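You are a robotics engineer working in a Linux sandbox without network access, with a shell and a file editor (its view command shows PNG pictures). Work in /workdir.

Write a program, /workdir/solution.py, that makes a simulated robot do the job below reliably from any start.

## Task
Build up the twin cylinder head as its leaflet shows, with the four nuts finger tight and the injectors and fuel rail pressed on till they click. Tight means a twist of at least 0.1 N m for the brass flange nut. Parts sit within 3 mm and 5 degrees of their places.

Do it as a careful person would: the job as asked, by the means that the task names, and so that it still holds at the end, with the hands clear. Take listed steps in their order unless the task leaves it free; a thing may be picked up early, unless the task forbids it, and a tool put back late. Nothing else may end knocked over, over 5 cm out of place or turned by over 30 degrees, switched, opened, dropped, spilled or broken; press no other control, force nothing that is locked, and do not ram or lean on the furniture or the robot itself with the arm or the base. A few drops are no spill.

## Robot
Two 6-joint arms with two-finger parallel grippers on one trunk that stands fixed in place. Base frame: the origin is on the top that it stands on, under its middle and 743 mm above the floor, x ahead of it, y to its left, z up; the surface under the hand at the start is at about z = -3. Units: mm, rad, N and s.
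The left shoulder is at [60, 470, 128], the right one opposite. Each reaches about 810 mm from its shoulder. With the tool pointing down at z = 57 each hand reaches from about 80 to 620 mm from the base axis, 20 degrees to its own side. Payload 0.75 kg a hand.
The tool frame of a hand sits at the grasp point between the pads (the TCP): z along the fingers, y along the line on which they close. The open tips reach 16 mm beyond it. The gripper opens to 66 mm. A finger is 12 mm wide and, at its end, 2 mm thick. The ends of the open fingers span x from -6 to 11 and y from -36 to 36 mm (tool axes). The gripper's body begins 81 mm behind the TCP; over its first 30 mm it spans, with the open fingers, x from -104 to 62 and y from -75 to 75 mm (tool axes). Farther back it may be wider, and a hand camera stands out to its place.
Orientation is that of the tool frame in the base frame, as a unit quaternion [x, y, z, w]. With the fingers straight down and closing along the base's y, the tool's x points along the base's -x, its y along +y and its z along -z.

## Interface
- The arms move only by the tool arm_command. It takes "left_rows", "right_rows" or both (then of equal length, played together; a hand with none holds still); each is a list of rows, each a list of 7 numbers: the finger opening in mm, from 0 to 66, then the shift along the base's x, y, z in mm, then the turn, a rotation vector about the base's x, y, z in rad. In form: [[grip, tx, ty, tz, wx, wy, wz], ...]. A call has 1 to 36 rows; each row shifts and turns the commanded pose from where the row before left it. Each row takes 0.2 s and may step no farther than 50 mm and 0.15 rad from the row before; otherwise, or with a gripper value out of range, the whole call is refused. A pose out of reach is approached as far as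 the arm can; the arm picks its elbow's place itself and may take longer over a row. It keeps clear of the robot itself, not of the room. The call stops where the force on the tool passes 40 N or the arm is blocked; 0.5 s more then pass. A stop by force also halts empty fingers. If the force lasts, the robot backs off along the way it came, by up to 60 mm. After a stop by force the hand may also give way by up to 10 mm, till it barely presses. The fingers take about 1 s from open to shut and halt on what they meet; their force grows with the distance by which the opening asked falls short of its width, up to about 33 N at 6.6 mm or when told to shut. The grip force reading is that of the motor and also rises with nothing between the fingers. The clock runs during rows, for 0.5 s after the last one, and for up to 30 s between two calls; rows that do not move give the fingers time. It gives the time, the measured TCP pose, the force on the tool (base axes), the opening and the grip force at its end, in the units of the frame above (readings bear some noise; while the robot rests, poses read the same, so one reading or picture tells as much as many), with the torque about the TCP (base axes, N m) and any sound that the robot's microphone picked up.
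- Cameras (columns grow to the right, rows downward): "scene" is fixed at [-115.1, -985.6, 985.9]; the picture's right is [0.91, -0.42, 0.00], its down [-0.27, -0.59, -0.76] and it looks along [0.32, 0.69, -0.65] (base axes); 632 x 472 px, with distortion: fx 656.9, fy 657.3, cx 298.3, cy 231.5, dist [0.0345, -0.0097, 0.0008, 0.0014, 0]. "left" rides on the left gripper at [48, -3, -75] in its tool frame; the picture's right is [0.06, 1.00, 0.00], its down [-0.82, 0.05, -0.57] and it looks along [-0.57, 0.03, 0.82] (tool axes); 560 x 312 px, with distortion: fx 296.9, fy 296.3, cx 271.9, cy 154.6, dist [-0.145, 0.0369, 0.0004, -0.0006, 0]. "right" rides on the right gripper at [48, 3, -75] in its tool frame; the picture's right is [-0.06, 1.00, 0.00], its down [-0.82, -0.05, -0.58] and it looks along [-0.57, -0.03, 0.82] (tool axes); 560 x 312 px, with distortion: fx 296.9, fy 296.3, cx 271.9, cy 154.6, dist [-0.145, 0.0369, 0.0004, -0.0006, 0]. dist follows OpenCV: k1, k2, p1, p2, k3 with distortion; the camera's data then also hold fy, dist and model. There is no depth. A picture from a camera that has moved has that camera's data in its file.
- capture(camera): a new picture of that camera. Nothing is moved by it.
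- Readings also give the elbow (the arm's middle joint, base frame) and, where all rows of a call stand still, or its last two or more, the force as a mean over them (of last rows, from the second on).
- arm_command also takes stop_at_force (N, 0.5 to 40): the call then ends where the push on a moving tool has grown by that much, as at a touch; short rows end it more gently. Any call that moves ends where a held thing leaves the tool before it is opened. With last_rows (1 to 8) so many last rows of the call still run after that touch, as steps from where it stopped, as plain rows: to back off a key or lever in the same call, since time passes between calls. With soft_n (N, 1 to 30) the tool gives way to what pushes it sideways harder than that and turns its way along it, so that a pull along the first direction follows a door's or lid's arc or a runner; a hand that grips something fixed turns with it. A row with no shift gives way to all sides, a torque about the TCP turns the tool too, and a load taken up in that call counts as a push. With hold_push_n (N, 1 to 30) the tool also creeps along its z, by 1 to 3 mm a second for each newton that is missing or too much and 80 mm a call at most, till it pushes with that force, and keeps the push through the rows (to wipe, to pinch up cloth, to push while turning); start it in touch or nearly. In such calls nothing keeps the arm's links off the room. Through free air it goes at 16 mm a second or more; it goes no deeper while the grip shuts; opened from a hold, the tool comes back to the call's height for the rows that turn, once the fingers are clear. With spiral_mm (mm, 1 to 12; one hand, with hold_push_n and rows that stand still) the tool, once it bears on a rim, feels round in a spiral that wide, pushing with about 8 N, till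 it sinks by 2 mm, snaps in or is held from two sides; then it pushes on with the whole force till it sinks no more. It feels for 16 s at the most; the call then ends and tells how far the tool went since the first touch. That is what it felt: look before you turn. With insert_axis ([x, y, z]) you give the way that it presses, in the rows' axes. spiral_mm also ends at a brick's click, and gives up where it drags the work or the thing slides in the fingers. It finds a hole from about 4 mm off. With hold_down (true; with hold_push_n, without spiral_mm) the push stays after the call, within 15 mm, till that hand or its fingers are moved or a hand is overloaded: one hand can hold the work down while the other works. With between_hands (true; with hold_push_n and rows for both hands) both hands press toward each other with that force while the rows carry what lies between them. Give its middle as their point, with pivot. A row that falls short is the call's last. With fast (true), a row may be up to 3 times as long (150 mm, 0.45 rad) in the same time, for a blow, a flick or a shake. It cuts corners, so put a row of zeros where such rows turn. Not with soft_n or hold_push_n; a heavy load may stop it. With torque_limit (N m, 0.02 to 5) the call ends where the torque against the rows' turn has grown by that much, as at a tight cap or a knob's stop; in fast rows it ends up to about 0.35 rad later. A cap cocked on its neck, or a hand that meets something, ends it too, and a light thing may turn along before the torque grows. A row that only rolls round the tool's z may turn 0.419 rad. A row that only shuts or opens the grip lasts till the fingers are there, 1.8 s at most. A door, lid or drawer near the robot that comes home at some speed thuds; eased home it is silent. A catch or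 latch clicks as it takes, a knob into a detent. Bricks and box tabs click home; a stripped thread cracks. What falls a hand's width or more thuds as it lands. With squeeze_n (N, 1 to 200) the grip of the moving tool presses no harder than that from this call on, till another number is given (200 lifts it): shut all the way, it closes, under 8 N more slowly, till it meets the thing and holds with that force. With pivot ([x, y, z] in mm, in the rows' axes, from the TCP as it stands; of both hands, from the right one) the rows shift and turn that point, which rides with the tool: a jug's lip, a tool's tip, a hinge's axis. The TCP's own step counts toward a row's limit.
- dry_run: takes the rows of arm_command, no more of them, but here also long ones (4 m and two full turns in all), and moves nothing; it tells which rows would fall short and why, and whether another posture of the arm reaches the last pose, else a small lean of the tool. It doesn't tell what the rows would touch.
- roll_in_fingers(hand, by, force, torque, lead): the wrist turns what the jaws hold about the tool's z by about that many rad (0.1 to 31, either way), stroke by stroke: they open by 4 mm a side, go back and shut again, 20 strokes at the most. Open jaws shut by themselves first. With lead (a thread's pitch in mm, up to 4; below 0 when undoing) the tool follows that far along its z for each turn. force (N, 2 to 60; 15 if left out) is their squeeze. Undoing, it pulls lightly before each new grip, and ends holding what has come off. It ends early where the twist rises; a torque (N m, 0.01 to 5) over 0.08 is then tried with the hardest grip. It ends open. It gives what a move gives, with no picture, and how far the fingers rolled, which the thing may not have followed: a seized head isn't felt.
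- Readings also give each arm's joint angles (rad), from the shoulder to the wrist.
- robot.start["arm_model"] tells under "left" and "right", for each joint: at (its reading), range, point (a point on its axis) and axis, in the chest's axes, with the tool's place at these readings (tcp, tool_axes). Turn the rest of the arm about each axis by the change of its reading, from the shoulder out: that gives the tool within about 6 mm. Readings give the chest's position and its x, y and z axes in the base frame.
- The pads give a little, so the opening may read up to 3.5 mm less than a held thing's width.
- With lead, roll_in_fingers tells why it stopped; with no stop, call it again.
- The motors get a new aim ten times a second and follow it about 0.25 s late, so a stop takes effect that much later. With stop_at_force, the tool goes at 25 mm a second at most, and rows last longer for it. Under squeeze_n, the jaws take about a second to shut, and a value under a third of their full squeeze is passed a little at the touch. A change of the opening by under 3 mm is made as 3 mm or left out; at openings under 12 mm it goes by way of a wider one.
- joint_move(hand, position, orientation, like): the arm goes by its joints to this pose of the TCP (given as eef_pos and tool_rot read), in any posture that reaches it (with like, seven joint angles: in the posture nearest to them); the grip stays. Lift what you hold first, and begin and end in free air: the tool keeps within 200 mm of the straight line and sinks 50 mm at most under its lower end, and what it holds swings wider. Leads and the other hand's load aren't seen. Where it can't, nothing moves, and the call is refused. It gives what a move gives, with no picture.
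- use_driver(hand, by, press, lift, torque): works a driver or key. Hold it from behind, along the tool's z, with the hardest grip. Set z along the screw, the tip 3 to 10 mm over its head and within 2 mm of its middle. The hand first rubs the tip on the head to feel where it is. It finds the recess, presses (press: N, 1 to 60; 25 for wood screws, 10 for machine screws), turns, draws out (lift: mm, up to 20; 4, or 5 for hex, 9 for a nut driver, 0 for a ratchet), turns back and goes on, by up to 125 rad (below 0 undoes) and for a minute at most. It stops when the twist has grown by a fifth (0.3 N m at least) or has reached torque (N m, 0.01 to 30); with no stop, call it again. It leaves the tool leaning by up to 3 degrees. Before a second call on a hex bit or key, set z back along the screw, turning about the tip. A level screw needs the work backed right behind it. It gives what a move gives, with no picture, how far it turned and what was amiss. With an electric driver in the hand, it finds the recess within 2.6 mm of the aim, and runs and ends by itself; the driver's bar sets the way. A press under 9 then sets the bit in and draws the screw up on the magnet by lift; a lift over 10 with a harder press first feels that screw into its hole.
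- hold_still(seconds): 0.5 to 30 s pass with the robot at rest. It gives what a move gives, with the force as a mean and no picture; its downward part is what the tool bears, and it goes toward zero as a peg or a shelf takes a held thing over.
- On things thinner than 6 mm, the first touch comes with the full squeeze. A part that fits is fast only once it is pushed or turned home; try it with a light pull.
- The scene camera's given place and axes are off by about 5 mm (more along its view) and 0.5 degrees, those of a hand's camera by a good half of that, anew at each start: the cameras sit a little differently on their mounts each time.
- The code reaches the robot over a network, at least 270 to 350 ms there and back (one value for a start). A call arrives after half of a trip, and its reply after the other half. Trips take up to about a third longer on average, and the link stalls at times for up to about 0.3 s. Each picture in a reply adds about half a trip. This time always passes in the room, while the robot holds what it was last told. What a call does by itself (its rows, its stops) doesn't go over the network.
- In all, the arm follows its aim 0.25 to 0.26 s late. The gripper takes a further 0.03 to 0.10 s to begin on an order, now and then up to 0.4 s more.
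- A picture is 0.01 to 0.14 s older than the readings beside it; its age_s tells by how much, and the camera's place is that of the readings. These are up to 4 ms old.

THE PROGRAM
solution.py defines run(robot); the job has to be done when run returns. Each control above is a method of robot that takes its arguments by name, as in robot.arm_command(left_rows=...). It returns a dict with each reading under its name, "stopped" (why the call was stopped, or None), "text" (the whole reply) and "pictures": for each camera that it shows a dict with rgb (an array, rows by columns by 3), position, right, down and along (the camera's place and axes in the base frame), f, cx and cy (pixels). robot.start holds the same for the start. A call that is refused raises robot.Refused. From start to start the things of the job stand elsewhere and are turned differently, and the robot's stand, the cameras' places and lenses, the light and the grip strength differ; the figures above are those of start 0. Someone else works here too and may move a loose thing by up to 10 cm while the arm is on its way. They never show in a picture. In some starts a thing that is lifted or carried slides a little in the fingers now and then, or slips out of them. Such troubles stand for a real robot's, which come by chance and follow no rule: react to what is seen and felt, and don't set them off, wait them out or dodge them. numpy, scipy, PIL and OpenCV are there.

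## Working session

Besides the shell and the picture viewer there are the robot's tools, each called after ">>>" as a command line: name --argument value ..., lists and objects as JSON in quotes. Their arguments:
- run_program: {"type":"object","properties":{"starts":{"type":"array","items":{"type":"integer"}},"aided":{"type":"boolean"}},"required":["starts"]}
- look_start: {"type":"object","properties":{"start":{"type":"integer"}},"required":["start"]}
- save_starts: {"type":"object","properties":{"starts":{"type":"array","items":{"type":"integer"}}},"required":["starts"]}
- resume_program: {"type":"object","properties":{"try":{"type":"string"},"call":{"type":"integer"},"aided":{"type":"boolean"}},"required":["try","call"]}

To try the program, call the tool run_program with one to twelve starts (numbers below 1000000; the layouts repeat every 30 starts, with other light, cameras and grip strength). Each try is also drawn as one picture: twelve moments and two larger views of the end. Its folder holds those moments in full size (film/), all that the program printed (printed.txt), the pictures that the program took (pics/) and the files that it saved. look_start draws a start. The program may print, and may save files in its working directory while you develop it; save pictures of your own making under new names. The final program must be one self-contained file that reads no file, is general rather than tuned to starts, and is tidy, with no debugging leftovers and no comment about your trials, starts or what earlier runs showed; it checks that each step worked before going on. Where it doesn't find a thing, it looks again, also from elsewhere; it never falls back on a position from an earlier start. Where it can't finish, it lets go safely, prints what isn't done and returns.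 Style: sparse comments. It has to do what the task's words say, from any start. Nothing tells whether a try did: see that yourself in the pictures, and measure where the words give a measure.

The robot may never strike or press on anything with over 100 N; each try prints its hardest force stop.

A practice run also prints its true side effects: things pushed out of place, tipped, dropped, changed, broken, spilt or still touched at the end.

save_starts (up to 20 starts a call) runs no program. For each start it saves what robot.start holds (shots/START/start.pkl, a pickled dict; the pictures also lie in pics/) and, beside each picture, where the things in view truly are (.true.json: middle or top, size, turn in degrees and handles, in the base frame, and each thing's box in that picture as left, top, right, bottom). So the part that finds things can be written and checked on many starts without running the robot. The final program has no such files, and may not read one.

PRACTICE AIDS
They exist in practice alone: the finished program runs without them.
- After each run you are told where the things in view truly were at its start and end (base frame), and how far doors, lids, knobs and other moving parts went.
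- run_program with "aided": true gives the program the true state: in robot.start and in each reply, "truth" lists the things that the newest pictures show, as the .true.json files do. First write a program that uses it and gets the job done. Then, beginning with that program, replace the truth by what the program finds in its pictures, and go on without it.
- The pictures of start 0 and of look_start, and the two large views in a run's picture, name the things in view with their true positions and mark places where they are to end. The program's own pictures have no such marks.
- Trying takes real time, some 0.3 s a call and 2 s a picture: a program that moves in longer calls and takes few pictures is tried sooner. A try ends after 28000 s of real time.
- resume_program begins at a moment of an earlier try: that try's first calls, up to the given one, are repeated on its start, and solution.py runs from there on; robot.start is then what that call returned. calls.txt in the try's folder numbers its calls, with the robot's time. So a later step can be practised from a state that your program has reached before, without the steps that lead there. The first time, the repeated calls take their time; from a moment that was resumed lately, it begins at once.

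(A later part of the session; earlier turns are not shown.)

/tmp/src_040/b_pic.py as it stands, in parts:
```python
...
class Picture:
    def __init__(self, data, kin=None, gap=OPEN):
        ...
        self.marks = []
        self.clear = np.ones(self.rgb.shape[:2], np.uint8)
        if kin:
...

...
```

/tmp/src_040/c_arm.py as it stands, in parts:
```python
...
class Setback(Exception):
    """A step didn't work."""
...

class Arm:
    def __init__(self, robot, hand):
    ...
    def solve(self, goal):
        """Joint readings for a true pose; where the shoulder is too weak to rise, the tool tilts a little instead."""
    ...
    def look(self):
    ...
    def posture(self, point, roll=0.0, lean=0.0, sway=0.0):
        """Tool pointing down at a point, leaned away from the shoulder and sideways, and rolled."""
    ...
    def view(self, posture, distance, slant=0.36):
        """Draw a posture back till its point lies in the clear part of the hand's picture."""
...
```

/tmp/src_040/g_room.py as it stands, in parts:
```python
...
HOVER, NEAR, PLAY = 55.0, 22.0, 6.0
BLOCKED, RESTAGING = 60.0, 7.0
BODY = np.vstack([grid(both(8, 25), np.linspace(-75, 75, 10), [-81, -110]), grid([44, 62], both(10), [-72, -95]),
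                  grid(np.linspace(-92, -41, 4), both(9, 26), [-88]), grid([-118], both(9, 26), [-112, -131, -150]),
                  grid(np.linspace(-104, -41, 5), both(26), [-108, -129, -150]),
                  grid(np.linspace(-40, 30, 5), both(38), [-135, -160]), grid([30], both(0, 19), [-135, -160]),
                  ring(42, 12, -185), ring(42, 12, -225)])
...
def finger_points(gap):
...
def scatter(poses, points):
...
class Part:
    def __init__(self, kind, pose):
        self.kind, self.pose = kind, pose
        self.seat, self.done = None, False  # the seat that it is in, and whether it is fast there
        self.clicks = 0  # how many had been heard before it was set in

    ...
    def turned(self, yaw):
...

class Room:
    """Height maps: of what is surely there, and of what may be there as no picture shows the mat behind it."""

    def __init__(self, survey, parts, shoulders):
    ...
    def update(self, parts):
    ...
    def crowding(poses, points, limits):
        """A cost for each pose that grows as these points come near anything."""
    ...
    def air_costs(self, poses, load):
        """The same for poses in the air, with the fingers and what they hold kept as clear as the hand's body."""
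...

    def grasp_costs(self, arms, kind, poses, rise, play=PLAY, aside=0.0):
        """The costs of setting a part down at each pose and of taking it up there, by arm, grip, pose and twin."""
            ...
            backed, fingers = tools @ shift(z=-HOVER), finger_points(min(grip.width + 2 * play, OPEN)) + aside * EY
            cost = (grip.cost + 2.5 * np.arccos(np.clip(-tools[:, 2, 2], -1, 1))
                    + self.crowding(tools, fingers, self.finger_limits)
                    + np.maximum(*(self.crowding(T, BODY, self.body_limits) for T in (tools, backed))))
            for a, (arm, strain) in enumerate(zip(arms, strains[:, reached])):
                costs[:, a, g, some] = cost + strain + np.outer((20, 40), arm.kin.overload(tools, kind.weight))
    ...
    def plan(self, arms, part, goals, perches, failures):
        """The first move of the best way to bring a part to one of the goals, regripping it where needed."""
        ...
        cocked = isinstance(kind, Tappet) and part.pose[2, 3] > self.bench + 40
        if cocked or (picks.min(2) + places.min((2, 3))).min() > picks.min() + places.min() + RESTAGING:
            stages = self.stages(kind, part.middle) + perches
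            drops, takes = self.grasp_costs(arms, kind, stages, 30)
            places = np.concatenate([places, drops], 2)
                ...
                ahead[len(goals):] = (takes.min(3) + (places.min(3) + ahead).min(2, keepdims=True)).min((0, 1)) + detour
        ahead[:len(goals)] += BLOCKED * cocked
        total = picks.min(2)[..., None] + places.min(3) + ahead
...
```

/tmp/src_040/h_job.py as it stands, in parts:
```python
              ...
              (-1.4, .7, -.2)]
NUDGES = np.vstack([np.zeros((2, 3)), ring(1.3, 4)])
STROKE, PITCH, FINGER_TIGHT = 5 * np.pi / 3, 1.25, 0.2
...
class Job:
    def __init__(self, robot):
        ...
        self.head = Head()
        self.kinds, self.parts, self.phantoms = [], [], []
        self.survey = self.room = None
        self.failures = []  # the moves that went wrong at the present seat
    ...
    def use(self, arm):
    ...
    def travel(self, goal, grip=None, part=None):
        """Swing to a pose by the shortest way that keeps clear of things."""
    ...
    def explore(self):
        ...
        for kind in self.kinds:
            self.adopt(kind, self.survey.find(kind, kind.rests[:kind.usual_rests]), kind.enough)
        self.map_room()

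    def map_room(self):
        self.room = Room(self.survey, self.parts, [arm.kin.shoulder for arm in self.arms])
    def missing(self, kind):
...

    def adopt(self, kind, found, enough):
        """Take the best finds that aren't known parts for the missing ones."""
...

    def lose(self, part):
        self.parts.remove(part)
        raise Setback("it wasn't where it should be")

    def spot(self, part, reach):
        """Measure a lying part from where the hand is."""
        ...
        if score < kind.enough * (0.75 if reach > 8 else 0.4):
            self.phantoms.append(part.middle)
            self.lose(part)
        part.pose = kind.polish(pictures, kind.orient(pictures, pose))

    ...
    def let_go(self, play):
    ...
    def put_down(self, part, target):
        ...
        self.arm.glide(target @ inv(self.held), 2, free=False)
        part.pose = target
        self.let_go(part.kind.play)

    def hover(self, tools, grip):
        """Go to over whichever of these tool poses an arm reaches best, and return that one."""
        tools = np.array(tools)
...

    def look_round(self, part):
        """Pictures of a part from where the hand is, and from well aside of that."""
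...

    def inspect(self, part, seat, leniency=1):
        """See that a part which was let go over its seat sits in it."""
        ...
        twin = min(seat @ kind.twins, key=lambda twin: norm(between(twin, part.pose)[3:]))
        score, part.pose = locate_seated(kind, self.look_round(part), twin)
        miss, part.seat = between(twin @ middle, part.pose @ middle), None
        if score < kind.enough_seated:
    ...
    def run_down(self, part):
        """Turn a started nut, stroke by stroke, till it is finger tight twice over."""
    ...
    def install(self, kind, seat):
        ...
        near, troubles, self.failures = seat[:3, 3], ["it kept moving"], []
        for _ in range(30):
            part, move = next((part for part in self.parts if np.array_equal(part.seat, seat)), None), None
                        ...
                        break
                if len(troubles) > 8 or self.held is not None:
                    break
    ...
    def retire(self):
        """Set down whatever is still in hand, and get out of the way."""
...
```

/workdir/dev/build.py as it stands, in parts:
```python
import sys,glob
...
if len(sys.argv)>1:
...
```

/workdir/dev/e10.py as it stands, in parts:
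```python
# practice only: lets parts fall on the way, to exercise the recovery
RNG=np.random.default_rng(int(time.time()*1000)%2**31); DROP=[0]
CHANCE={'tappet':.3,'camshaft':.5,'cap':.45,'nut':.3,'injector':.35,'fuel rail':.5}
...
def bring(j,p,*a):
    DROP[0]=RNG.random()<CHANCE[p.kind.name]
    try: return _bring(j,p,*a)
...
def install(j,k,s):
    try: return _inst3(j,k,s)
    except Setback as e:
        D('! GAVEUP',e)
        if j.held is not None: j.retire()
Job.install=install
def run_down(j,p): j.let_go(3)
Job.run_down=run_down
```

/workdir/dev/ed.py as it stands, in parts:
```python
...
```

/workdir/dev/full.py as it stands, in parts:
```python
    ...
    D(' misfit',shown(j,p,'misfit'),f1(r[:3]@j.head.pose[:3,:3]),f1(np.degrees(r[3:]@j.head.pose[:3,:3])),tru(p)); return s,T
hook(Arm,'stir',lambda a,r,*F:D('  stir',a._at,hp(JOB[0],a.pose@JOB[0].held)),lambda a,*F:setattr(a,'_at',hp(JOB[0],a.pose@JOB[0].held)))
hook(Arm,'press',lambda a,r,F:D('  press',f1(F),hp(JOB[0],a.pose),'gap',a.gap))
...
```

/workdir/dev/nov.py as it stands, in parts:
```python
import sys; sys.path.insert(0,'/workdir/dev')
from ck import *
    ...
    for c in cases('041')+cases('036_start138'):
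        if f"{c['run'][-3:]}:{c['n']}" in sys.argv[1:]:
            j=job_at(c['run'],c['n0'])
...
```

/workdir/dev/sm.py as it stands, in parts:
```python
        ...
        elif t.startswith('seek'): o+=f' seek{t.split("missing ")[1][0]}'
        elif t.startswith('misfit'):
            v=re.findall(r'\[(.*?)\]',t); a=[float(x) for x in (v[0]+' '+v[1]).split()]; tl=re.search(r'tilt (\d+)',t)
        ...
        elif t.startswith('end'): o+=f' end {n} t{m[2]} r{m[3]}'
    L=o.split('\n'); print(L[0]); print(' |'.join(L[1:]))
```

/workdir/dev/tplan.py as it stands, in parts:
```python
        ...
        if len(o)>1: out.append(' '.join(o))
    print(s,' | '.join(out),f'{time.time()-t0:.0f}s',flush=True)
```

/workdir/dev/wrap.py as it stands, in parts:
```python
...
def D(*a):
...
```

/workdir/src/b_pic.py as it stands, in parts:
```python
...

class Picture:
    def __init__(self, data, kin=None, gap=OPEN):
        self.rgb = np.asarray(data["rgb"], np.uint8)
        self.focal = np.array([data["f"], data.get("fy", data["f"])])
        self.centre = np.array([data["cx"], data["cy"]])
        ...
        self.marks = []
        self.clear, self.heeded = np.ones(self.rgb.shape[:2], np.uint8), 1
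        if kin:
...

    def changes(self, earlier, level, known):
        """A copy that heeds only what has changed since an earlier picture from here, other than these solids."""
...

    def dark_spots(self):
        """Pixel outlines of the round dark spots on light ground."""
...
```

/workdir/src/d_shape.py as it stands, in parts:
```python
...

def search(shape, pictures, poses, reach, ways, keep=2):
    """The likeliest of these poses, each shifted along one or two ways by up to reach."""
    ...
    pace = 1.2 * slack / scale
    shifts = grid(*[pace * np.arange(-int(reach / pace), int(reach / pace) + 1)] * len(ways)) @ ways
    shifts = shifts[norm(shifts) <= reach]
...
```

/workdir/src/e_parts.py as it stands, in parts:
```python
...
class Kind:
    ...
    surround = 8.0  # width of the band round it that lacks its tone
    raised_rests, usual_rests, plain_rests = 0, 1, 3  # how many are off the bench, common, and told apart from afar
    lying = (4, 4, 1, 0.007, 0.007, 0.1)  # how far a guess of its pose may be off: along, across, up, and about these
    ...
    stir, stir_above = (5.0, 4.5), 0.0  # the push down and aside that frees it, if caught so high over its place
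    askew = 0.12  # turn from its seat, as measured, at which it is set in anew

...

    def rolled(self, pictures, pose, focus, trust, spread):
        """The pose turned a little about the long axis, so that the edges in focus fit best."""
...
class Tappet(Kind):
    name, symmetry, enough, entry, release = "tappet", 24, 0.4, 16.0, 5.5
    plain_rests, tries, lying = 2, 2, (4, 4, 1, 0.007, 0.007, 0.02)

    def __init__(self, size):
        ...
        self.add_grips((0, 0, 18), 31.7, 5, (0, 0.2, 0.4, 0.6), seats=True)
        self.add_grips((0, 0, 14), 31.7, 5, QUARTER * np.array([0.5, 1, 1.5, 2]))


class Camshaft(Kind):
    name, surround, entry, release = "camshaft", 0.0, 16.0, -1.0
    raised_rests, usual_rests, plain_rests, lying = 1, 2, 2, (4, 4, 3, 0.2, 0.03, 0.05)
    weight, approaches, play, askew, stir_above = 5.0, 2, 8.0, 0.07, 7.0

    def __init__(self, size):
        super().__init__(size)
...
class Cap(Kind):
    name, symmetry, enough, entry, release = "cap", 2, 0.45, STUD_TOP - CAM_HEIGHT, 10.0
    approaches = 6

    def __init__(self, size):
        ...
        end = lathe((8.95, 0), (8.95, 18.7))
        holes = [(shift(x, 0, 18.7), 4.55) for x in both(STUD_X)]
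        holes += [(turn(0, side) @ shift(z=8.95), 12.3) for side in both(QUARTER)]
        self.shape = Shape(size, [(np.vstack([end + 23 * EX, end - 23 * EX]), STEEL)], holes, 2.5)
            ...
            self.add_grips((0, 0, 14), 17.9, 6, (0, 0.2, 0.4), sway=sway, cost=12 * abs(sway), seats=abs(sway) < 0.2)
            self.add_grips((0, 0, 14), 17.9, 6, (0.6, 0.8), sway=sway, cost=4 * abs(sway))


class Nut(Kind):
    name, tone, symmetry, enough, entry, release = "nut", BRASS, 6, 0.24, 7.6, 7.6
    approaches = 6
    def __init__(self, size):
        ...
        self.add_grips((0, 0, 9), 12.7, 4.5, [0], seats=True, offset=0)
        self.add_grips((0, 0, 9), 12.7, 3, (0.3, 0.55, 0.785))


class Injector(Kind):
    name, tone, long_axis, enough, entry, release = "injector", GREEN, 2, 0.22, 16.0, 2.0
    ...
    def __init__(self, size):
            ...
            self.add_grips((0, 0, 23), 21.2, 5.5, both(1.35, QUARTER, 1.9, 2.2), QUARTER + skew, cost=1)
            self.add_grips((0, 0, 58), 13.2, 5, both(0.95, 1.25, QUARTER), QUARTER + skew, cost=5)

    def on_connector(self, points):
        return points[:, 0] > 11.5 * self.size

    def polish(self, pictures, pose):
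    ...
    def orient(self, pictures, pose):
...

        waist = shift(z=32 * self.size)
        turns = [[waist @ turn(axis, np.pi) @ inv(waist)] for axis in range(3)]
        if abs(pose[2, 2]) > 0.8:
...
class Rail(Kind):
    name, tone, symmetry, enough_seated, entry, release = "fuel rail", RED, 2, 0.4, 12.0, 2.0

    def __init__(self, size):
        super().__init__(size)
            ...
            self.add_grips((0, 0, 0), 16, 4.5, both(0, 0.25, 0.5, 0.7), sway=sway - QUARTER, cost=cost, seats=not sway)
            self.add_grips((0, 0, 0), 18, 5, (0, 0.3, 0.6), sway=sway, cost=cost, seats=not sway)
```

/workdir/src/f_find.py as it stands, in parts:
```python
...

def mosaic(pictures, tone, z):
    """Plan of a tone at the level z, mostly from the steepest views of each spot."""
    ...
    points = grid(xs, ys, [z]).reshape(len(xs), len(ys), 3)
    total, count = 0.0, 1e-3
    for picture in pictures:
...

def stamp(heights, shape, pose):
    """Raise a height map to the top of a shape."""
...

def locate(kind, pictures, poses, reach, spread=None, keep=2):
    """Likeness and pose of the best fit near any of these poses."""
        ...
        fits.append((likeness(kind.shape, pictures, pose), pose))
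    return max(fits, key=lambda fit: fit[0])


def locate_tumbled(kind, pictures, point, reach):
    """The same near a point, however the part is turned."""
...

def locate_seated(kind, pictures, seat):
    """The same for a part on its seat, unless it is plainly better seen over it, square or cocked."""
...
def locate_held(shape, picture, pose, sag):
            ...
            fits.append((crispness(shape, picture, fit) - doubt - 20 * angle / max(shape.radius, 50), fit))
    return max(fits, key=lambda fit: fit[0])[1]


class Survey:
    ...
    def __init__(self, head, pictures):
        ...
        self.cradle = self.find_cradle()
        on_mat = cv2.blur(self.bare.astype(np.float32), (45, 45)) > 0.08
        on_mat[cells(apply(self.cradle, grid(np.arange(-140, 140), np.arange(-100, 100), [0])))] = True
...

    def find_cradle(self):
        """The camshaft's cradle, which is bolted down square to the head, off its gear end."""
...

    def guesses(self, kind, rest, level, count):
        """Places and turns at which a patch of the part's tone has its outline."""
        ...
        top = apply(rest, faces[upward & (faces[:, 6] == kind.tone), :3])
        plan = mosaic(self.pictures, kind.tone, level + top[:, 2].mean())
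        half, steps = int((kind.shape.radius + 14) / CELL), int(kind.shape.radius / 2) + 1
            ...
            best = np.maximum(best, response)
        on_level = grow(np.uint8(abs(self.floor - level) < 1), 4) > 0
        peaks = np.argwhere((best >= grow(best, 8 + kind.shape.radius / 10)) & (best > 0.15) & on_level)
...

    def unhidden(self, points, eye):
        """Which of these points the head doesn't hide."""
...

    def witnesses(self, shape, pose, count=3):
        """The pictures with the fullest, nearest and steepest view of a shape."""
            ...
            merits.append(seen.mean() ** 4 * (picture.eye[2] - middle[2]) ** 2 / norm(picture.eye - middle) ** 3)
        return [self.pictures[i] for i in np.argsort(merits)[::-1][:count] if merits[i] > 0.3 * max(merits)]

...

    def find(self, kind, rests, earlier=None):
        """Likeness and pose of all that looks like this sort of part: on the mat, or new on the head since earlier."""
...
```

```bash
cd /workdir && cat > /tmp/p.py <<'EOF'
import sys; sys.path.insert(0,'dev')
from ed import *
f='src/f_find.py'
sub(f,'''def mosaic(pictures, tone, z):''','''def mosaic(pictures, tone, z, doubt=1e-3):''')
sub(f,"total, count = 0.0, 1e-3","total, count = 0.0, doubt")
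span(f,'''        on_mat = cv2.blur(''','''    def find_cradle''','''        self.on_mat = cv2.blur(self.bare.astype(np.float32), (45, 45)) > 0.08
        self.on_mat[cells(apply(self.cradle, grid(np.arange(-140, 140), np.arange(-100, 100), [0])))] = True
        self.on_mat[norm(ROOM_XY) < 46] = False  # the trunk's foot
        self.on_mat[cells(apply(head.pose, head.size * grid(np.arange(-99, 66), np.arange(-129, 130), [0])))] = False

''')
sub(f,"def guesses(self, kind, rest, level, count):","def guesses(self, kind, rest):")
sub(f,"kind.tone, level + top[:, 2].mean())","kind.tone, self.head.bench + top[:, 2].mean())")
span(f,'''        on_level = grow(''','''    def unhidden''','''        return [shift(*ROOM_XY[peak], self.head.bench) @ turn(2, yaws[peak])
                for peak in peaks(best, 8 + kind.shape.radius / 10, (best > 0.15) & self.on_mat)[:8]]

''')
sub(f,'''def stamp(''','''def peaks(plan, apart, allowed):
    """The cells that top all round them, the highest first."""
    return sorted(zip(*np.nonzero((plan >= grow(plan, apart)) & allowed)), key=lambda cell: -plan[cell])


def stamp(''')
span(f,'''    def find(self, kind, rests, earlier=None):''',None,'''    def find(self, kind, rests):
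        """Likeness and pose of all on the mat that looks like this sort of part."""
        found, shape = [], kind.shape
        yaws = (np.array([[0], [np.pi]]) + np.array([0, -1, 1]) * 5 / shape.radius).ravel()
        fits = [self.fit(kind, [guess @ turn(2, yaw) @ rest for yaw in yaws], max(10, shape.radius / 2.3))
                for rest in rests for guess in self.guesses(kind, rest)]
        for score, pose in sorted(fits, key=lambda fit: -fit[0]):
            if score > 0.1 and all(norm(apply(pose - other, shape.middle)) > 14 for _, other in found):
                found.append((score, pose))
        return [(score, kind.orient(self.witnesses(shape, pose), pose)) for score, pose in found]

    def find_tumbled(self, kind):
        """The same for what lies anyhow and on anything, where the pictures agree that something has changed."""
        levels, radius, found = self.head.bench + np.arange(8, 150, 10), kind.shape.radius, []
        plans = np.array([cv2.GaussianBlur(mosaic(self.pictures, ANY, z, 0.4) ** 2, (0, 0), 1 + radius / 6)
                          for z in levels])
        best = plans.max(0)
        for peak in peaks(best, radius, best > 0.3 * best.max())[:3]:
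            point = np.r_[ROOM_XY[peak], levels[plans[:, peak[0], peak[1]].argmax()]]
            pictures = self.witnesses(kind.shape, shift(*point - kind.shape.middle))
            if len(pictures) > 1:
                found.append(locate_tumbled(kind, pictures, point, 14 + radius / 4))
        return found


''')
EOF
python3 /tmp/p.py; python3 dev/build.py; cat > dev/tfall.py <<'EOF'
import sys; sys.path.insert(0,'/workdir/dev')
from nov import *
from multiprocessing import Pool
cv2.setNumThreads(1)
def one(k):
    c=C[k]; j=job_at(c['run'],0); orig=[Part(p.kind,p.pose) for p in j.parts]; j=job_at(c['run'],c['n0']); T=lost(c,j)
    if not T: return ''
    kind=next(k for k in j.kinds if k.name==c['kind']); t0=time.time()
    known=[apply(p.pose,s) for p in j.parts+[o for o in orig if o.kind is not kind] for s in p.kind.shape.solids]
    P=pics_of(c,j)[:int(sys.argv[2])]; S=Survey(j.head,[p.changes(p.old,j.head.bench+20,known) for p in P])
    o=f"{c['run'][-3:]}:{c['n']} {c['kind'][:3]} t{T[0]['tilt']}"
    for tag,F in ('F',S.find(kind,kind.rests[:kind.plain_rests])),('T',S.find_tumbled(kind)):
        o+=' '+tag
        for s,pose in sorted(F,key=lambda f:-f[0])[:2]:
            d=min(norm(t['centre']-apply(pose,kind.shape.middle)) for t in T)
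            if s>.1: o+=f' {s:.2f}/{d:.0f}/{np.degrees(np.arccos(pose[2,2].clip(-1,1))):.0f}'[0:].replace(' 0.',' .')
    return o+f' {time.time()-t0:.0f}s'
C=sum([cases(a) for a in sys.argv[1].split(',')],[]); K_=[k for k,c in enumerate(C) if len(sys.argv)<4 or f"{c['run'][-3:]}:{c['n']}" in sys.argv[3:]]
with Pool(2) as p:
    for o in p.imap(one,K_,2):
        if o: print(o,flush=True)
EOF
nproc; OMP_NUM_THREADS=1 timeout 570 python3 dev/tfall.py 041,036_start138 3 153:130 153:665 153:915 153:1179 154:183 154:278 154:561 154:760 154:891 157:457 158:454 158:720 159:454 159:1056 138:399
```

```text
2multiprocessing.pool.RemoteTraceback: 
"""
Traceback (most recent call last):
  File "/workdir/dev/tfall.py", line 6, in one
    c=C[k]; j=job_at(c['run'],0); orig=[Part(p.kind,p.pose) for p in j.parts]; j=job_at(c['run'],c['n0']); T=lost(c,j)
              ~~~~~~^^^^^^^^^^^^
  File "/workdir/dev/ck.py", line 15, in job_at
    j.survey=Survey(j.head,w['pictures']); j.kinds=[k(j.head.size) for k in (Tappet,Camshaft,Cap,Nut,Injector,Rail)]
             ~~~~~~^^^^^^^^^^^^^^^^^^^^^^
  File "/workdir/dev/sol.py", line 1335, in __init__
    self.bare = (mosaic(pictures, MAT, head.bench) > 0.3).astype(np.uint8)
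                 ~~~~~~^^^^^^^^^^^^^^^^^^^^^^^^^^^
  File "/workdir/dev/sol.py", line 1227, in mosaic
    total = total + weight * cv2.remap(picture.tones[tone], u, v, cv2.INTER_LINEAR) / 255
                                       ^^^^^^^^^^^^^
  File "/workdir/dev/sol.py", line 318, in tones
    return (255 * np.r_[np.array(maps) * self.heeded, [mat]]).astype(np.uint8) * self.clear
                                         ^^^^^^^^^^^
AttributeError: 'Picture' object has no attribute 'heeded'
"""

The above exception was the direct cause of the following exception:

Traceback (most recent call last):
  File "/workdir/dev/tfall.py", line 20, in <module>
    for o in p.imap(one,K_,2):
             ~~~~~~^^^^^^^^^^
AttributeError: 'Picture' object has no attribute 'heeded'
```

```bash
cd /workdir && python3 - <<'EOF'
import sys; sys.path.insert(0,'dev')
from ed import *
f='src/b_pic.py'
sub(f,"self.clear, self.heeded = np.ones(self.rgb.shape[:2], np.uint8), 1","self.clear = np.ones(self.rgb.shape[:2], np.uint8)")
sub(f,"class Picture:\n","class Picture:\n    heeded = 1  # a mask of the pixels in which to look for things\n\n")
EOF
python3 dev/build.py; OMP_NUM_THREADS=1 timeout 570 python3 dev/tfall.py 041,036_start138 3 153:130 153:665 153:915 153:1179 154:183 154:278 154:561 154:760 154:891 157:457 158:454 158:720 159:454 159:1056 138:399 2>&1 | tail -16
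```

```text
153:130 tap t129 F T .41/3/125 .16/163/95 25s
153:665 cam t29 F T .18/152/110 69s
153:915 nut t0 F .47/195/101 .29/180/101 T .52/6/172 .15/188/94 24s
153:1179 inj t149 F T .41/14/152 .14/191/149 69s
154:183 tap t180 F .16/300/0 .13/310/0 T .77/7/170 30s
154:278 tap t165 F .46/6/90 .18/98/90 T .78/6/166 .28/103/99 21s
154:561 cam t141 F .34/21/119 .32/15/109 T .44/14/124 102s
154:760 cam t139 F .34/34/138 .26/31/89 T 10s
154:891 cap t90 F .32/127/90 .23/350/0 T .53/106/105 .44/310/112 37s
157:457 nut t99 F .44/2/180 .24/212/101 T .53/3/90 25s
158:454 cap t0 F .26/379/90 .25/319/90 T .56/18/123 .28/393/114 43s
158:720 inj t70 F .43/3/70 T .42/4/125 .11/316/18 73s
159:454 cam t33 F T 63s
159:1056 inj t90 F T .38/10/79 .26/148/12 73s
```

```bash
cd /workdir && cat > /tmp/p.py <<'EOF'
import sys; sys.path.insert(0,'dev')
from ed import *
f='src/f_find.py'
span(f,'''        plans = np.array([cv2.GaussianBlur''',None,'''        plans = np.array([cv2.blur(mosaic(self.pictures, ANY, z, 0.4), (5, 5)) ** 3 for z in levels])
        layers, rows, columns = cloud = np.nonzero(plans > 0.01)
        points, weights = np.c_[ROOM_XY[rows, columns], levels[layers]], plans[cloud]
        density = cv2.GaussianBlur(plans.max(0), (0, 0), min(radius / 6, 8))
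        for peak in peaks(density, 1.3 * radius, density > max(0.2 * density.max(), 0.02))[:3]:
            point = ROOM_XY[peak]
            for _ in range(6):
                point = np.average(points, 0, weights * (norm(points[:, :2] - point[:2]) < radius + 8) + 1e-9)
            pictures = self.witnesses(kind.shape, shift(*point - kind.shape.middle), 0.02)
            if len(pictures) > 1:
                found.append(locate_tumbled(kind, pictures, point, 14 + radius / 4))
        return found


''')
sub(f,"def witnesses(self, shape, pose, count=3):","def witnesses(self, shape, pose, least=0.3):")
sub(f,"[::-1][:count] if merits[i] > 0.3 * max(merits)]","[::-1][:3] if merits[i] > least * max(merits)]")
sub('dev/tfall.py',"[o for o in orig if o.kind is not kind]","orig")
sub('dev/tfall.py',"def one(k):","""_lt=sol.locate_tumbled; PT=[]
def lt(kind,P,point,reach): PT.append(point); return _lt(kind,P,point,reach)
sol.locate_tumbled=lt
def one(k):
    PT.clear()""")
sub('dev/tfall.py',"return o+f' {time.time()-t0:.0f}s'","return o+f' {time.time()-t0:.0f}s '+' '.join(str((p-T[0]['centre']).round().astype(int)) for p in PT)")
EOF
python3 /tmp/p.py; python3 dev/build.py; OMP_NUM_THREADS=1 timeout 570 python3 dev/tfall.py 041,036_start138 3 153:665 153:1179 154:561 154:760 159:454 158:353 159:1056 $(grep "seek cam" runs/036_start138/dev.txt | head -2 | sed 's/\[\([0-9]*\).*/138:\1/') 2>&1 | tail -16
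```

```text
           ~~~~~~~~~~~~~~~~~~~~~~~~^^
TypeError: Approach.__new__() missing 1 required positional argument: 'cost'
"""

The above exception was the direct cause of the following exception:

Traceback (most recent call last):
  File "/workdir/dev/tfall.py", line 24, in <module>
    for o in p.imap(one,K_,2):
             ~~~~~~^^^^^^^^^^
TypeError: Approach.__new__() missing 1 required positional argument: 'cost'
```

```bash
cd /workdir && sed -i 's/^_W={}/_W={}; sol.Approach.__new__.__defaults__=(0,)/' dev/ck.py; OMP_NUM_THREADS=1 timeout 570 python3 dev/tfall.py 041,036_start138 3 153:665 153:1179 154:561 154:760 159:454 158:353 159:1056 $(grep "seek cam" runs/036_start138/dev.txt | head -2 | sed 's/\[\([0-9]*\).*/138:\1/') 2>&1 | tail -16
```

```text
153:665 cam t29 F T .21/7/26 179s [ -4  27 -47]
153:1179 inj t149 F T .43/5/147 .14/183/19 51s [ 2 10  8] [ 91 155  26]
154:561 cam t141 F .21/15/109 .19/17/109 T .27/15/73 .14/50/87 355s [22 -1 31] [42 10 34]
154:760 cam t139 F .34/34/138 .26/31/89 T 12s 
158:353 cam t84 F T .11/96/80 152s [-11  25 -39]
159:454 cam t33 F T .34/10/36 96s [11 -1 -7]
```

```bash
cd /workdir && cat > /tmp/p.py <<'EOF'
import sys; sys.path.insert(0,'dev')
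from ed import *
f='src/d_shape.py'
span(f,'def search(','    shifts = grid','''def search(shape, pictures, poses, reach, ways, keep=2, rough=1):
    """The likeliest of these poses, each shifted along these ways by up to reach."""
    scale = pictures[0].focal[0] / norm(apply(poses[0], shape.middle) - pictures[0].eye)
    slack = int(rough * np.clip(max(shape.radius / 25, reach / 12) * scale + 0.5, 1, 3))
    pace = 1.2 * slack / scale
''')
f='src/f_find.py'
span(f,'def locate_tumbled(','def locate_seated(','''def locate_tumbled(kind, pictures, pose, reach):
    """The same near a pose, however the part is turned."""
    shape, middle, random = kind.shape, shift(*kind.shape.middle), np.random.default_rng(0)
    levers = np.array([norm(np.delete(shape.corners - shape.middle, axis, 1)).max() for axis in range(3)])
    poses, turns = [pose], Rotation.random(int(30 * shape.radius), random).as_rotvec()
    for keep, rough in (32, 2), (16, 1.4), (8, 1):
        poses += [pose @ middle @ spin(way) @ inv(middle) for pose in poses for way in turns]
        poses = search(shape, pictures, poses, reach * keep / 32, np.diag([1, 1, 2]), keep, rough)
        turns = random.normal(0, 2.5 * rough / levers, (16, 3))
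    poses.append(pose)
    for _ in range(2):
        poses = [refine(shape, pictures, pose, leeway(np.r_[3, 3, 3, 3 / levers], pose[:3, :3])) for pose in poses]
    return best_of((likeness(shape, pictures, pose), pose) for pose in poses)


def locate_fallen(kind, pictures, pose, bench):
    """The same for a part that has fallen: at rest on the bench, unless it is plainly better seen otherwise."""
    spot, count = shift(*apply(pose, kind.shape.middle)[:2], bench), int(1.5 * kind.shape.radius) + 6
    yaws = np.array([spot @ turn(2, 2 * np.pi * i / count) for i in range(count)])
    rested = best_of(locate(kind, pictures, yaws @ rest, 20) for rest in kind.rests)
    tumbled = locate_tumbled(kind, pictures, pose, 20)
    score, pose = tumbled if tumbled[0] > 1.25 * rested[0] else rested
    return score, kind.right_way_up(pictures, kind.orient(pictures, pose))


''')
sub(f,"    return max(fits, key=lambda fit: fit[0])\n","    return best_of(fits)\n")
sub(f,"    return max(fits, key=lambda fit: fit[0])[1]\n","    return best_of(fits)[1]\n")
sub(f,"def locate(kind,",'''def best_of(fits):
    return max(fits, key=lambda fit: fit[0])


def locate(kind,''')
sub(f,'''            pictures = self.witnesses(kind.shape, shift(*point - kind.shape.middle), 0.02)
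            if len(pictures) > 1:
                found.append(locate_tumbled(kind, pictures, point, 14 + radius / 4))
''','''            pose = shift(*point - kind.shape.middle)
            pictures = self.witnesses(kind.shape, pose, 0.02)
            if len(pictures) > 1:
                found.append(locate_tumbled(kind, pictures, pose, 14 + radius / 4))
''')
f='src/b_pic.py'
span(f,'''    def changes(''','''    def dark_spots''','''    def without(self, solids):
        """A copy in which what these solids cover is out of view."""
        picture, free = copy.copy(self), np.ones_like(self.clear)
        for solid in solids:
            if self.sees(solid).any():
                cv2.fillConvexPoly(free, cv2.convexHull(self.project(solid).astype(np.int32)), 0)
        picture.clear = self.clear * cv2.erode(free, np.ones((5, 5)))
        return picture

    def changes(self, earlier, level):
        """A copy that heeds only what has changed since an earlier picture from the same place."""
        picture, (height, width), near = copy.copy(self), self.clear.shape, np.ones((5, 5))
        uv = earlier.project(self.hit(np.dstack(np.meshgrid(range(width), range(height))), level))
        now, then = np.log(self.smooth + 20), np.log(sample(earlier.smooth, uv) + 20)
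        changed = np.maximum(now - cv2.dilate(then, near), cv2.erode(then, near) - now).max(2) > 0.15
        comparable = cv2.erode(self.clear * sample(earlier.clear, uv) * (self.tones[MAT] == 0), near)
        picture.heeded = cv2.dilate(changed * comparable, np.ones((7, 7)))
        return picture

''')
sub('dev/tfall.py',"p.changes(p.old,j.head.bench+20,known)","p.without(known).changes(p.old,j.head.bench+20)")
sub('dev/tfall.py',"PT.append(point)","PT.append(apply(point,kind.shape.middle))")
EOF
python3 /tmp/p.py; python3 dev/build.py; grep "seek cam" runs/036_start138/dev.txt | cut -c1-60; OMP_NUM_THREADS=1 timeout 570 python3 dev/tfall.py 041,036_start138 3 153:130 153:665 153:1179 154:561 154:760 159:454 158:353 159:1056 $(grep "seek cam" runs/036_start138/dev.txt | head -3 | sed 's/\[\([0-9]*\).*/138:\1/') 2>&1 | tail -16
```

```text
[315 t=631 r=590] seek camshaft [435.4 200.4 206.4] missing 
[428 t=913 r=868] seek camshaft [348.5 23.0 145.0] missing 1
[477 t=1044 r=980] seek camshaft [591.4 -285.5 314.7] missin
[526 t=1182 r=1106] seek camshaft [351.7 504.8 329.5] missin
[577 t=1373 r=1320] seek camshaft [263.7 43.2 333.7] missing
[626 t=1512 r=1449] seek camshaft [348.7 507.3 328.3] missin
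[677 t=1703 r=1661] seek camshaft [265.9 40.5 336.4] missing
153:130 tap t129 F T .38/3/125 6s [ -5   9 -14]
153:665 cam t29 F .14/234/119 .12/278/110 T .41/7/37 89s [ -5  18 -45]
153:1179 inj t149 F T .41/12/152 .19/217/9 33s [ 2 10  8] [ 94 156  23] [-83 202  16]
154:561 cam t141 F .16/41/0 .14/19/5 T .48/14/131 .42/13/133 198s [ 20 -12  37] [27 -8 38] [  18 -281   31]
154:760 cam t139 F .34/15/100 .28/47/131 T 14s 
158:353 cam t84 F T .32/9/168 65s [-10  22 -39]
159:454 cam t33 F .17/53/5 T .49/10/29 50s [10  1 -5]
159:1056 inj t90 F T .40/4/91 .23/104/22 19s [9 0 1] [-63 -94  10]
138:315 cam t124 F T 97s [84 -1 28] [ -63 -301   47]
138:428 cam t127 F .22/204/169 .17/195/161 T .36/13/87 64s [  7  13 -26]
138:477 cam t127 F .12/134/0 .10/139/1 T 48s [-24 -72 -24]
```

```bash
cd /workdir && cat > dev/tshim.py <<'EOF'
import sys,os; sys.path.insert(0,'/workdir/dev')
from rp import *
f='/workdir/cache/shim.pkl'
if not os.path.exists(f):
    S=[]
    for run in sorted(glob.glob('/workdir/runs/03[69]*/log.pkl')+glob.glob('/workdir/runs/04*/log.pkl')):
        r=run.split('/')[-2]; L=load(r)
        S+=[(r,i,e) for i,e in enumerate(L) if e and e[3].get('kind')=='Tappet' and e[3]['tag'] in('spot','misfit') and e[3]['pose'][2,2]>.9 and e[2].get('truth')]
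    pickle.dump(S,open(f,'wb'))
R=[]
for r,i,e in pickle.load(open(f,'rb')):
    p=pic({i:e},i); k=p.kind; m=apply(p.pose,k.shape.middle)
    T=[t for t in p.truth if 'tap' in t['name'] and norm(t['centre']-m)<13]
    if not T or 20<T[0]['tilt']<160: continue
    c=crispness(k.shape,p,p.pose,lambda P:norm(P[:,:2])<14*k.size)
    radii=np.arange(8,14.1,.5); g=np.log(10+sample(p.grey,p.project(apply(p.pose,k.size*np.array([ring(x,48,26) for x in radii])))))
    d=abs(np.diff(g,2,axis=0)); d2=d[6:].max(0).mean()/(d[:5].max(0).mean()+.001)
    d3=np.median(d[6:].max(0))/(np.median(d[:5].max(0))+.001)
    R.append((T[0]['tilt']>90,c,d2,d3,r[-3:]+':'+str(i)+p.info['tag'][0]))
for col in 1,2,3:
    U=sorted([x for x in R if not x[0]],key=lambda x:x[col]); print(len(U),np.percentile([x[col] for x in U],[0,1,5,25,50]).round(3),[x[4] for x in U[:4]],'down',[round(float(x[col]),3) for x in R if x[0]])
EOF
python3 dev/tshim.py
```

```text
500 [0.01 0.07 0.14 0.34 0.56] ['174:154m', '157:158s', '157:85s', '186:110s'] down [0.018, 0.019, 0.264, 0.063]
500 [0.66 1.03 2.7  4.82 7.25] ['162:128m', '169:181m', '145:228m', '157:85s'] down [0.774, 0.773, 37.389, 35.173]
500 [0.74 1.38 2.63 4.47 6.63] ['162:128m', '157:85s', '150:248m', '157:156m'] down [0.622, 0.754, 16.44, 4.742]
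```

```bash
cd /workdir && cat > /tmp/p.py <<'EOF'
import sys; sys.path.insert(0,'dev')
from ed import *
f='src/e_parts.py'
sub(f,'''    def rolled(self''','''    def right_way_up(self, pictures, pose):
        """The same for what only a fall brings about, and only close pictures show."""
        return pose

    def rolled(self''')
sub(f,'''QUARTER * np.array([0.5, 1, 1.5, 2]))
''','''QUARTER * np.array([0.5, 1, 1.5, 2]))

    def right_way_up(self, pictures, pose):
        flip = shift(*2 * self.shape.middle) @ DOWN
        facing = max(pose, pose @ flip, key=lambda end: max(apply(inv(end), picture.eye)[2] for picture in pictures))
        shim = max(crispness(self.shape, picture, facing, lambda points: norm(points[:, :2]) < 14 * self.size)
                   for picture in pictures)
        return facing if shim > 0.06 else facing @ flip
''')
sub(f,'''    askew = 0.12  #''','''    teeters = ()  # tilts about its long axis from which it falls onto the nearest rest
    askew = 0.12  #''')
sub(f,'''STUD_TOP - CAM_HEIGHT, 10.0
    approaches = 6
''','''STUD_TOP - CAM_HEIGHT, 10.0
    approaches, teeters = 6, both(0.5)
''')
sub(f,'''        holes = [(shift(x, 0, 18.7), 4.55) for x in both(STUD_X)]
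''','''        holes = [(shift(x) @ face, 4.55) for x in both(STUD_X) for face in (shift(z=18.7), DOWN)]
''')
sub(f,'''(0.6, 0.8), sway=sway, cost=4 * abs(sway))
''','''(0.6, 0.8), sway=sway, cost=4 * abs(sway))
        for x, side, sway in grid(both(19), (1, 2, 3), both(0.3)):
            point = apply(shift(x, 0, 9.3) @ turn(0, side * QUARTER), 7 * EZ)
            self.add_grips(point, 18.3, 5, (0, 0.3), sway=side * QUARTER + sway, cost=4)
''')
sub(f,'''12.7, 3, (0.3, 0.55, 0.785))
''','''12.7, 3, (0.3, 0.55, 0.785))
        self.add_grips((0, 0, 8), 15, 2, (0.785, 1.0, 1.77), np.pi / 6, cost=4)
        self.add_grips((0, 0, 2), 16.5, 2.5, (2.4, 2.6), np.pi / 6, cost=4)
''')
sub(f,'''QUARTER + skew, cost=5)
''','''QUARTER + skew, cost=5)
        for yaw in both(0, 0.7):
            self.add_grips((0, 0, 27), 21.2, 5.5, (-0.8, -1.15, -QUARTER, -2.0, -2.4), yaw, cost=6)
            self.add_grips((0, 0, 22), 21.2, 5.5, (QUARTER, 2.0, 2.4), yaw, cost=6)
''')
sub(f,'''        waist = shift(z=32 * self.size)
''','''        if 0.2 < abs(pose[2, 2]) < 0.8:
            return pose
        waist = shift(z=32 * self.size)
''')
sub(f,'''"fuel rail", RED, 2, 0.4, 12.0, 2.0
''','''"fuel rail", RED, 2, 0.4, 12.0, 2.0
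    teeters = both(0.55)
''')
sub(f,'''sway=sway, cost=cost, seats=not sway)
''','''sway=sway, cost=cost, seats=not sway)
            self.add_grips((0, 0, 0), 18, 0, (0, 0.3), sway=sway + np.pi, cost=cost)
''')
f='src/g_room.py'
sub(f,'''    def __init__(self, kind, pose):
        self.kind, self.pose = kind, pose
''','''    def __init__(self, kind, pose, fallen=False):
        self.kind, self.pose, self.fallen = kind, pose, fallen
''')
sub(f,'''

class Room:''','''

def solids_of(parts):
    return [apply(part.pose, solid) for part in parts for solid in part.kind.shape.solids]


class Room:''')
sub(f,'''            cost = (grip.cost + 2.5 * np.arccos(np.clip(-tools[:, 2, 2], -1, 1))
                    + self.crowding(tools, fingers, self.finger_limits)
                    + np.maximum(*(self.crowding(T, BODY, self.body_limits) for T in (tools, backed))))
''','''            cost = np.maximum(*(self.crowding(T, BODY, self.body_limits) for T in (tools, backed)))
            cost = np.where(cost < BLOCKED, cost, np.inf) + self.crowding(tools, fingers, self.finger_limits)
            cost += grip.cost + 2.5 * np.arccos(np.clip(-tools[:, 2, 2], -1, 1))
''')
sub(f,'''    def grasp_costs(''','''    def teetering(self, kind, stage, angle):
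        middle = shift(*kind.shape.middle)
        pose = stage @ middle @ turn(kind.long_axis, angle) @ inv(middle)
        return shift(z=self.bench - apply(pose, kind.shape.corners)[:, 2].min()) @ pose

    def grasp_costs(''')
span(f,'''            drops, takes = self.grasp_costs''','''        ahead[:len(goals)] +=''','''            tilted = [self.teetering(kind, stage, angle) for angle in kind.teeters for stage in stages if part.fallen]
            drops, takes = self.grasp_costs(arms, kind, stages + tilted, 30)
            places, takes = np.concatenate([places, drops], 2), takes[:, :, :len(stages)].min(3)
            detour = np.array([RESTAGING + norm(stage[:3, 3] - part.middle) / 500 for stage in stages + tilted])
            detour[len(stages):] += RESTAGING
            targets, ahead = targets + stages + tilted, np.r_[ahead, detour + np.inf]
            for _ in range(4):
                onward = (takes + (places.min(3) + ahead).min(2, keepdims=True)).min((0, 1))
                ahead[len(goals):] = np.resize(onward, len(detour)) + detour
''')
sub(f,"        if cocked or (picks.min(2) + places.min((2, 3))).min() > picks.min() + places.min() + RESTAGING:","        if cocked or (picks.min(2) + places.min((2, 3))).min() > picks.min() + places.min() + RESTAGING:")
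f='src/h_job.py'
sub(f,'''        self.kinds, self.parts, self.phantoms = [], [], []
''','''        self.kinds, self.parts, self.phantoms, self.cradled = [], [], [], []
''')
span(f,'''            self.adopt(kind, self.survey.find''','''    def map_room''','''            for pose in self.likely(kind, self.survey.find(kind, kind.rests[:kind.usual_rests]), kind.enough):
                self.parts.append(Part(kind, pose))
        self.cradled = solids_of(part for part in self.parts if part.middle[2] > head.bench + 30)
        self.map_room()

''')
span(f,'''    def adopt(self''','''    def lose(''','''    def likely(self, kind, found, enough):
        """The poses of the best finds that aren't known parts, for as long as any part is missing."""
        def belief(fit):
            return fit[0] * 0.7 ** sum(norm(apply(fit[1], kind.shape.middle) - spot) < 15 for spot in self.phantoms)

        for fit in sorted(found, key=belief, reverse=True):
            apart = all(norm(apply(fit[1], kind.shape.middle) - part.middle) > 15 for part in self.parts)
            if self.missing(kind) and belief(fit) > enough and apart:
                yield fit[1]

    def adopt(self, kind, found):
        """Take those finds for the missing parts that a close look bears out; True once none is missing."""
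        for pose in itertools.islice(self.likely(kind, found, 0.6 * kind.enough), self.missing(kind) + 1):
            self.parts.append(Part(kind, pose, True))
            with contextlib.suppress(Gone):
                self.examine(self.parts[-1])
        return not self.missing(kind)

    def seek(self, kind, near):
        """Look for missing parts from where the spot is best seen, then from everywhere else."""
        spots = np.r_[near[:2], self.head.bench] + np.vstack([ring(radius, 8) for radius in (20, 60, 100)])
        lookouts, wanted = [p for p in self.survey.pictures if p.tool[2, 3] > 250], np.ones(len(spots))
        pictures, changes = [], []
        for count in 4, 5, len(lookouts) - 9:
            batch = []
            for _ in range(count):
                batch.append(max(lookouts, key=lambda p: wanted @ p.sees(spots)))
                lookouts.remove(batch[-1])
                wanted *= 1 - 0.6 * batch[-1].sees(spots)
            self.room.update(self.parts)
            for arm in sorted(self.arms, key=lambda arm: arm is not self.arm):
                for lookout in (p for p in self.survey.pictures if p in batch and p.kin is arm.kin):
                    self.use(arm)
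                    self.travel(lookout.tool, OPEN)
                    pictures.append(arm.look().without(solids_of(self.parts)))
                    changes.append(pictures[-1].without(self.cradled).changes(lookout, self.head.bench + 20))
            survey = Survey(self.head, changes)
            if self.adopt(kind, survey.find(kind, kind.rests)) or self.adopt(kind, survey.find_tumbled(kind)):
                return
        self.adopt(kind, Survey(self.head, pictures).find(kind, kind.rests))

    def look_at(self, part, other=None):
        """A close picture of a part; if there is another one, by the same hand and from well aside of that."""
        top, options = np.r_[part.middle[:2], apply(part.pose, part.kind.shape.corners)[:, 2].max()], []
        self.room.update(self.parts)
        for arm in [self.arm] if other else self.arms:
            views = np.array([arm.posture(top, roll, lean) @ shift(z=-back) for roll, lean, back in CLOSE_VIEWS])
            eyes = scatter(views, arm.kin.mount[None, :3, 3])[:, 0]
            costs = arm.kin.strain(views) + self.room.air_costs(views, finger_points(arm.gap)) + norm(eyes - top) / 20
            costs += 10 * unit(eyes - top) @ unit(other.eye - top) if other else arm is not self.arm
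            costs -= [2 * self.survey.unhidden(top + ring(10, 12), eye).sum() for eye in eyes]
            options += [(-cost - arm.kin.hemmed(arm.kin.solve(view, 1)), arm, view)
                        for cost, view in zip(costs, views) if cost < np.inf]
        if not options:
            self.lose(part)
        _, arm, view = best_of(options)
        self.use(arm)
        self.travel(view)
        return arm.look()

    def examine(self, part):
        """See how a part lies that has fallen or toppled."""
        first, known = self.look_at(part), solids_of(other for other in self.parts if other is not part)
        pictures = [picture.without(known) for picture in (first, self.look_at(part, first))]
        score, pose = locate_fallen(part.kind, pictures, part.pose, self.head.bench)
        if score < 0.8 * max(part.kind.enough, 0.35):
            self.lose(part)
        part.pose = pose

''')
sub(f,'''        self.parts.remove(part)
        raise Setback("it wasn't where it should be")
''','''        self.parts.remove(part)
        self.phantoms.append(part.middle)
        raise Gone("it wasn't where it should be")
''')
sub(f,'''            self.phantoms.append(part.middle)
            self.lose(part)
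''','''            self.lose(part)
''')
span(f,'''    def look_round(''','''    def inspect(''','')
sub(f,'''        score, part.pose = locate_seated(kind, self.look_round(part), twin)
''','''        first = self.arm.look()
        score, part.pose = locate_seated(kind, [first, self.look_at(part, first)], twin)
''')
sub(f,"NUDGES = np","CLOSE_VIEWS = grid(both(0, 0.9, 1.8, 2.7), (0, 0.25, 0.5), (HOVER, 70, 85))  # roll, lean and distance\nNUDGES = np")
sub(f,'''        part.pose = target
        self.let_go(part.kind.play)
''','''        part.pose = target
        self.let_go(part.kind.play)
        if part.fallen:
            self.examine(part)
''')
sub(f,"len(troubles) > 8","len(troubles) > 12")
sub(f,"for _ in range(30):","for _ in range(40):")
sub('src/c_arm.py','''class Arm:''','''class Gone(Setback):
    """A part isn't where it was thought to be."""


class Arm:''')
sub('src/e_parts.py',"    raised_rests, usual_rests, plain_rests = 0, 1, 3  # how many are off the bench, common, and told apart from afar","    raised_rests, usual_rests = 0, 1  # how many of its rests are off the bench, and how many are common")
sub('src/e_parts.py',"    plain_rests, tries, lying = 2, 2, (","    tries, lying = 2, (")
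sub('src/e_parts.py',"raised_rests, usual_rests, plain_rests, lying = 1, 2, 2, (","raised_rests, usual_rests, lying = 1, 2, (")
sub('dev/full.py',"hook(Arm,'stir'","""_fallen=locate_fallen; _tumbled=locate_tumbled; TUM=[0]
def locate_tumbled(*a): TUM[0]=_tumbled(*a); return TUM[0]
def tilt(T): return f'{np.degrees(np.arccos(T[2,2].clip(-1,1))):.0f}'
def locate_fallen(kind,pictures,pose,bench):
    s,T=_fallen(kind,pictures,pose,bench); TAG('examine',kind=type(kind).__name__,pose=T,seed=pose); p=Part(kind,T)
    D(f' examine {s:.2f}/{tilt(T)} tumbled {TUM[0][0]:.2f}/{tilt(TUM[0][1])}',hp(JOB[0],shift(*p.middle)),tru(p)); return s,T
hook(Arm,'stir'""")
sub('dev/sm.py',"        elif t.startswith('misfit')","""        elif t.startswith('examine'):
            tl=re.search(r'truth-mine \\[(.*?)\\] tilt (\\d+)',t); o+=f' e{t.split()[1][1:]}'+(f'({tl[2] if sum(float(x)**2 for x in tl[1].split())<400 else "far"})' if tl else '()')
        elif t.startswith('misfit')""")
sub('dev/sm.py',"print(' |'.join(L[1:]))","""print(re.sub(r"\\d+! heard thud[, thud]* |\\[\\d+ travel : it slipped out of the fingers\\]| of \\d+ \\[.*?\\]",'',' |'.join(L[1:])).replace("it wasn't where it should be",'gone').replace("the fingers didn't",'not'))""")
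sub('dev/e10.py',"def run_down(j,p): j.let_go(3)","def run_down(j,p): p.pose=j.arm.pose@inv(p.kind.grips[0].pose); j.let_go(3)")
sub('dev/e10.py',"        if j.held is not None: j.retire()\n","        if j.held is not None: j.retire()\n        GIVEN.append(k.name)\n")
sub('dev/e10.py',"    try: return _inst3(j,k,s)","    if len(GIVEN)>1: return\n    try: return _inst3(j,k,s)")
sub('dev/e10.py',"DROP=[0]","DROP=[0]; GIVEN=[]")
sub('dev/e10.py',"RNG.random()<CHANCE[p.kind.name]","RNG.random()<CHANCE[p.kind.name]*(.25 if p.fallen else 1.3)")
EOF
python3 /tmp/p.py; python3 dev/build.py dev/full.py dev/e10.py; cd dev; cat tplan.py | head -50
```

```text
from off import *
import time
KINDS=[Tappet,Camshaft,Cap,Nut,Injector,Rail]
def world(s):
    f=f'/tmp/world{s}.pkl'
    arms,head,pics,truth=quick(s); arms=list(arms.values()); sv=Survey(head,[p for p in pics if p.tag in('start','survey','cal')]); kinds=[K(head.size) for K in KINDS]
    if not os.path.exists(f):
        pickle.dump([sv.find(k,k.rests[:2 if isinstance(k,(Camshaft,Injector)) else 1]) for k in kinds],open(f,'wb'))
    F=pickle.load(open(f,'rb')); parts=[Part(k,T) for k,x in zip(kinds,F) for _,T in x[:len(k.seats)]]
    return arms,head,sv,kinds,parts,F,Room(sv,parts,[a.kin.shoulder for a in arms])
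def job_of(s):
    arms,head,sv,kinds,parts,F,room=world(s); j=Job.__new__(Job)
    j.arms,j.arm,j.head,j.kinds,j.parts,j.survey,j.room=arms,arms[0],head,kinds,parts,sv,room; j.failures=[]; return j
if __name__=='__main__':
  for s in eval(sys.argv[1]):
    j=job_of(s); t0=time.time(); out=[]
    for k in j.kinds:
        o=[k.name[:3]]; side=sum(p.middle[1] for p in j.parts if p.kind is k)
        for seat in sorted(k.seats,key=lambda seat:side*seat[1,3]):
            G=j.head.pose@seat; txt=''
            if len(sys.argv)>2 and k.name[:3] not in sys.argv[2:]:
                p=next(p for p in j.parts if p.kind is k and p.seat is None); p.pose=p.seat=G; continue
            for it in range(4):
                try: p,m=j.choose(k,G)
                except Setback as e: txt+='X'; break
                txt+=m.arm.hand[0].upper()+f'{m.cost:.0f}'; j.arm=m.arm; txt+='' if m.approach.play==6 else f'<g{[g is m.grip for g in k.grips].index(True)} {m.approach.aside} {m.approach.skew}>'
                if k.weight: txt+=f'(g{[g is m.grip for g in k.grips].index(True)} T{11+m.arm.kin.overload(m.source@m.grip.pose,k.weight):.1f}/{11+m.arm.kin.overload(m.target@m.grip.pose,k.weight):.1f}'+(')' if m.seats else f' to {m.target[0,3]:.0f},{m.target[1,3]:.0f})')
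                p.pose=m.target
                if m.seats: break
            p.pose=p.seat=G; o.append(txt)
        if len(o)>1: out.append(' '.join(o))
    print(s,' | '.join(out),f'{time.time()-t0:.0f}s',flush=True)
```

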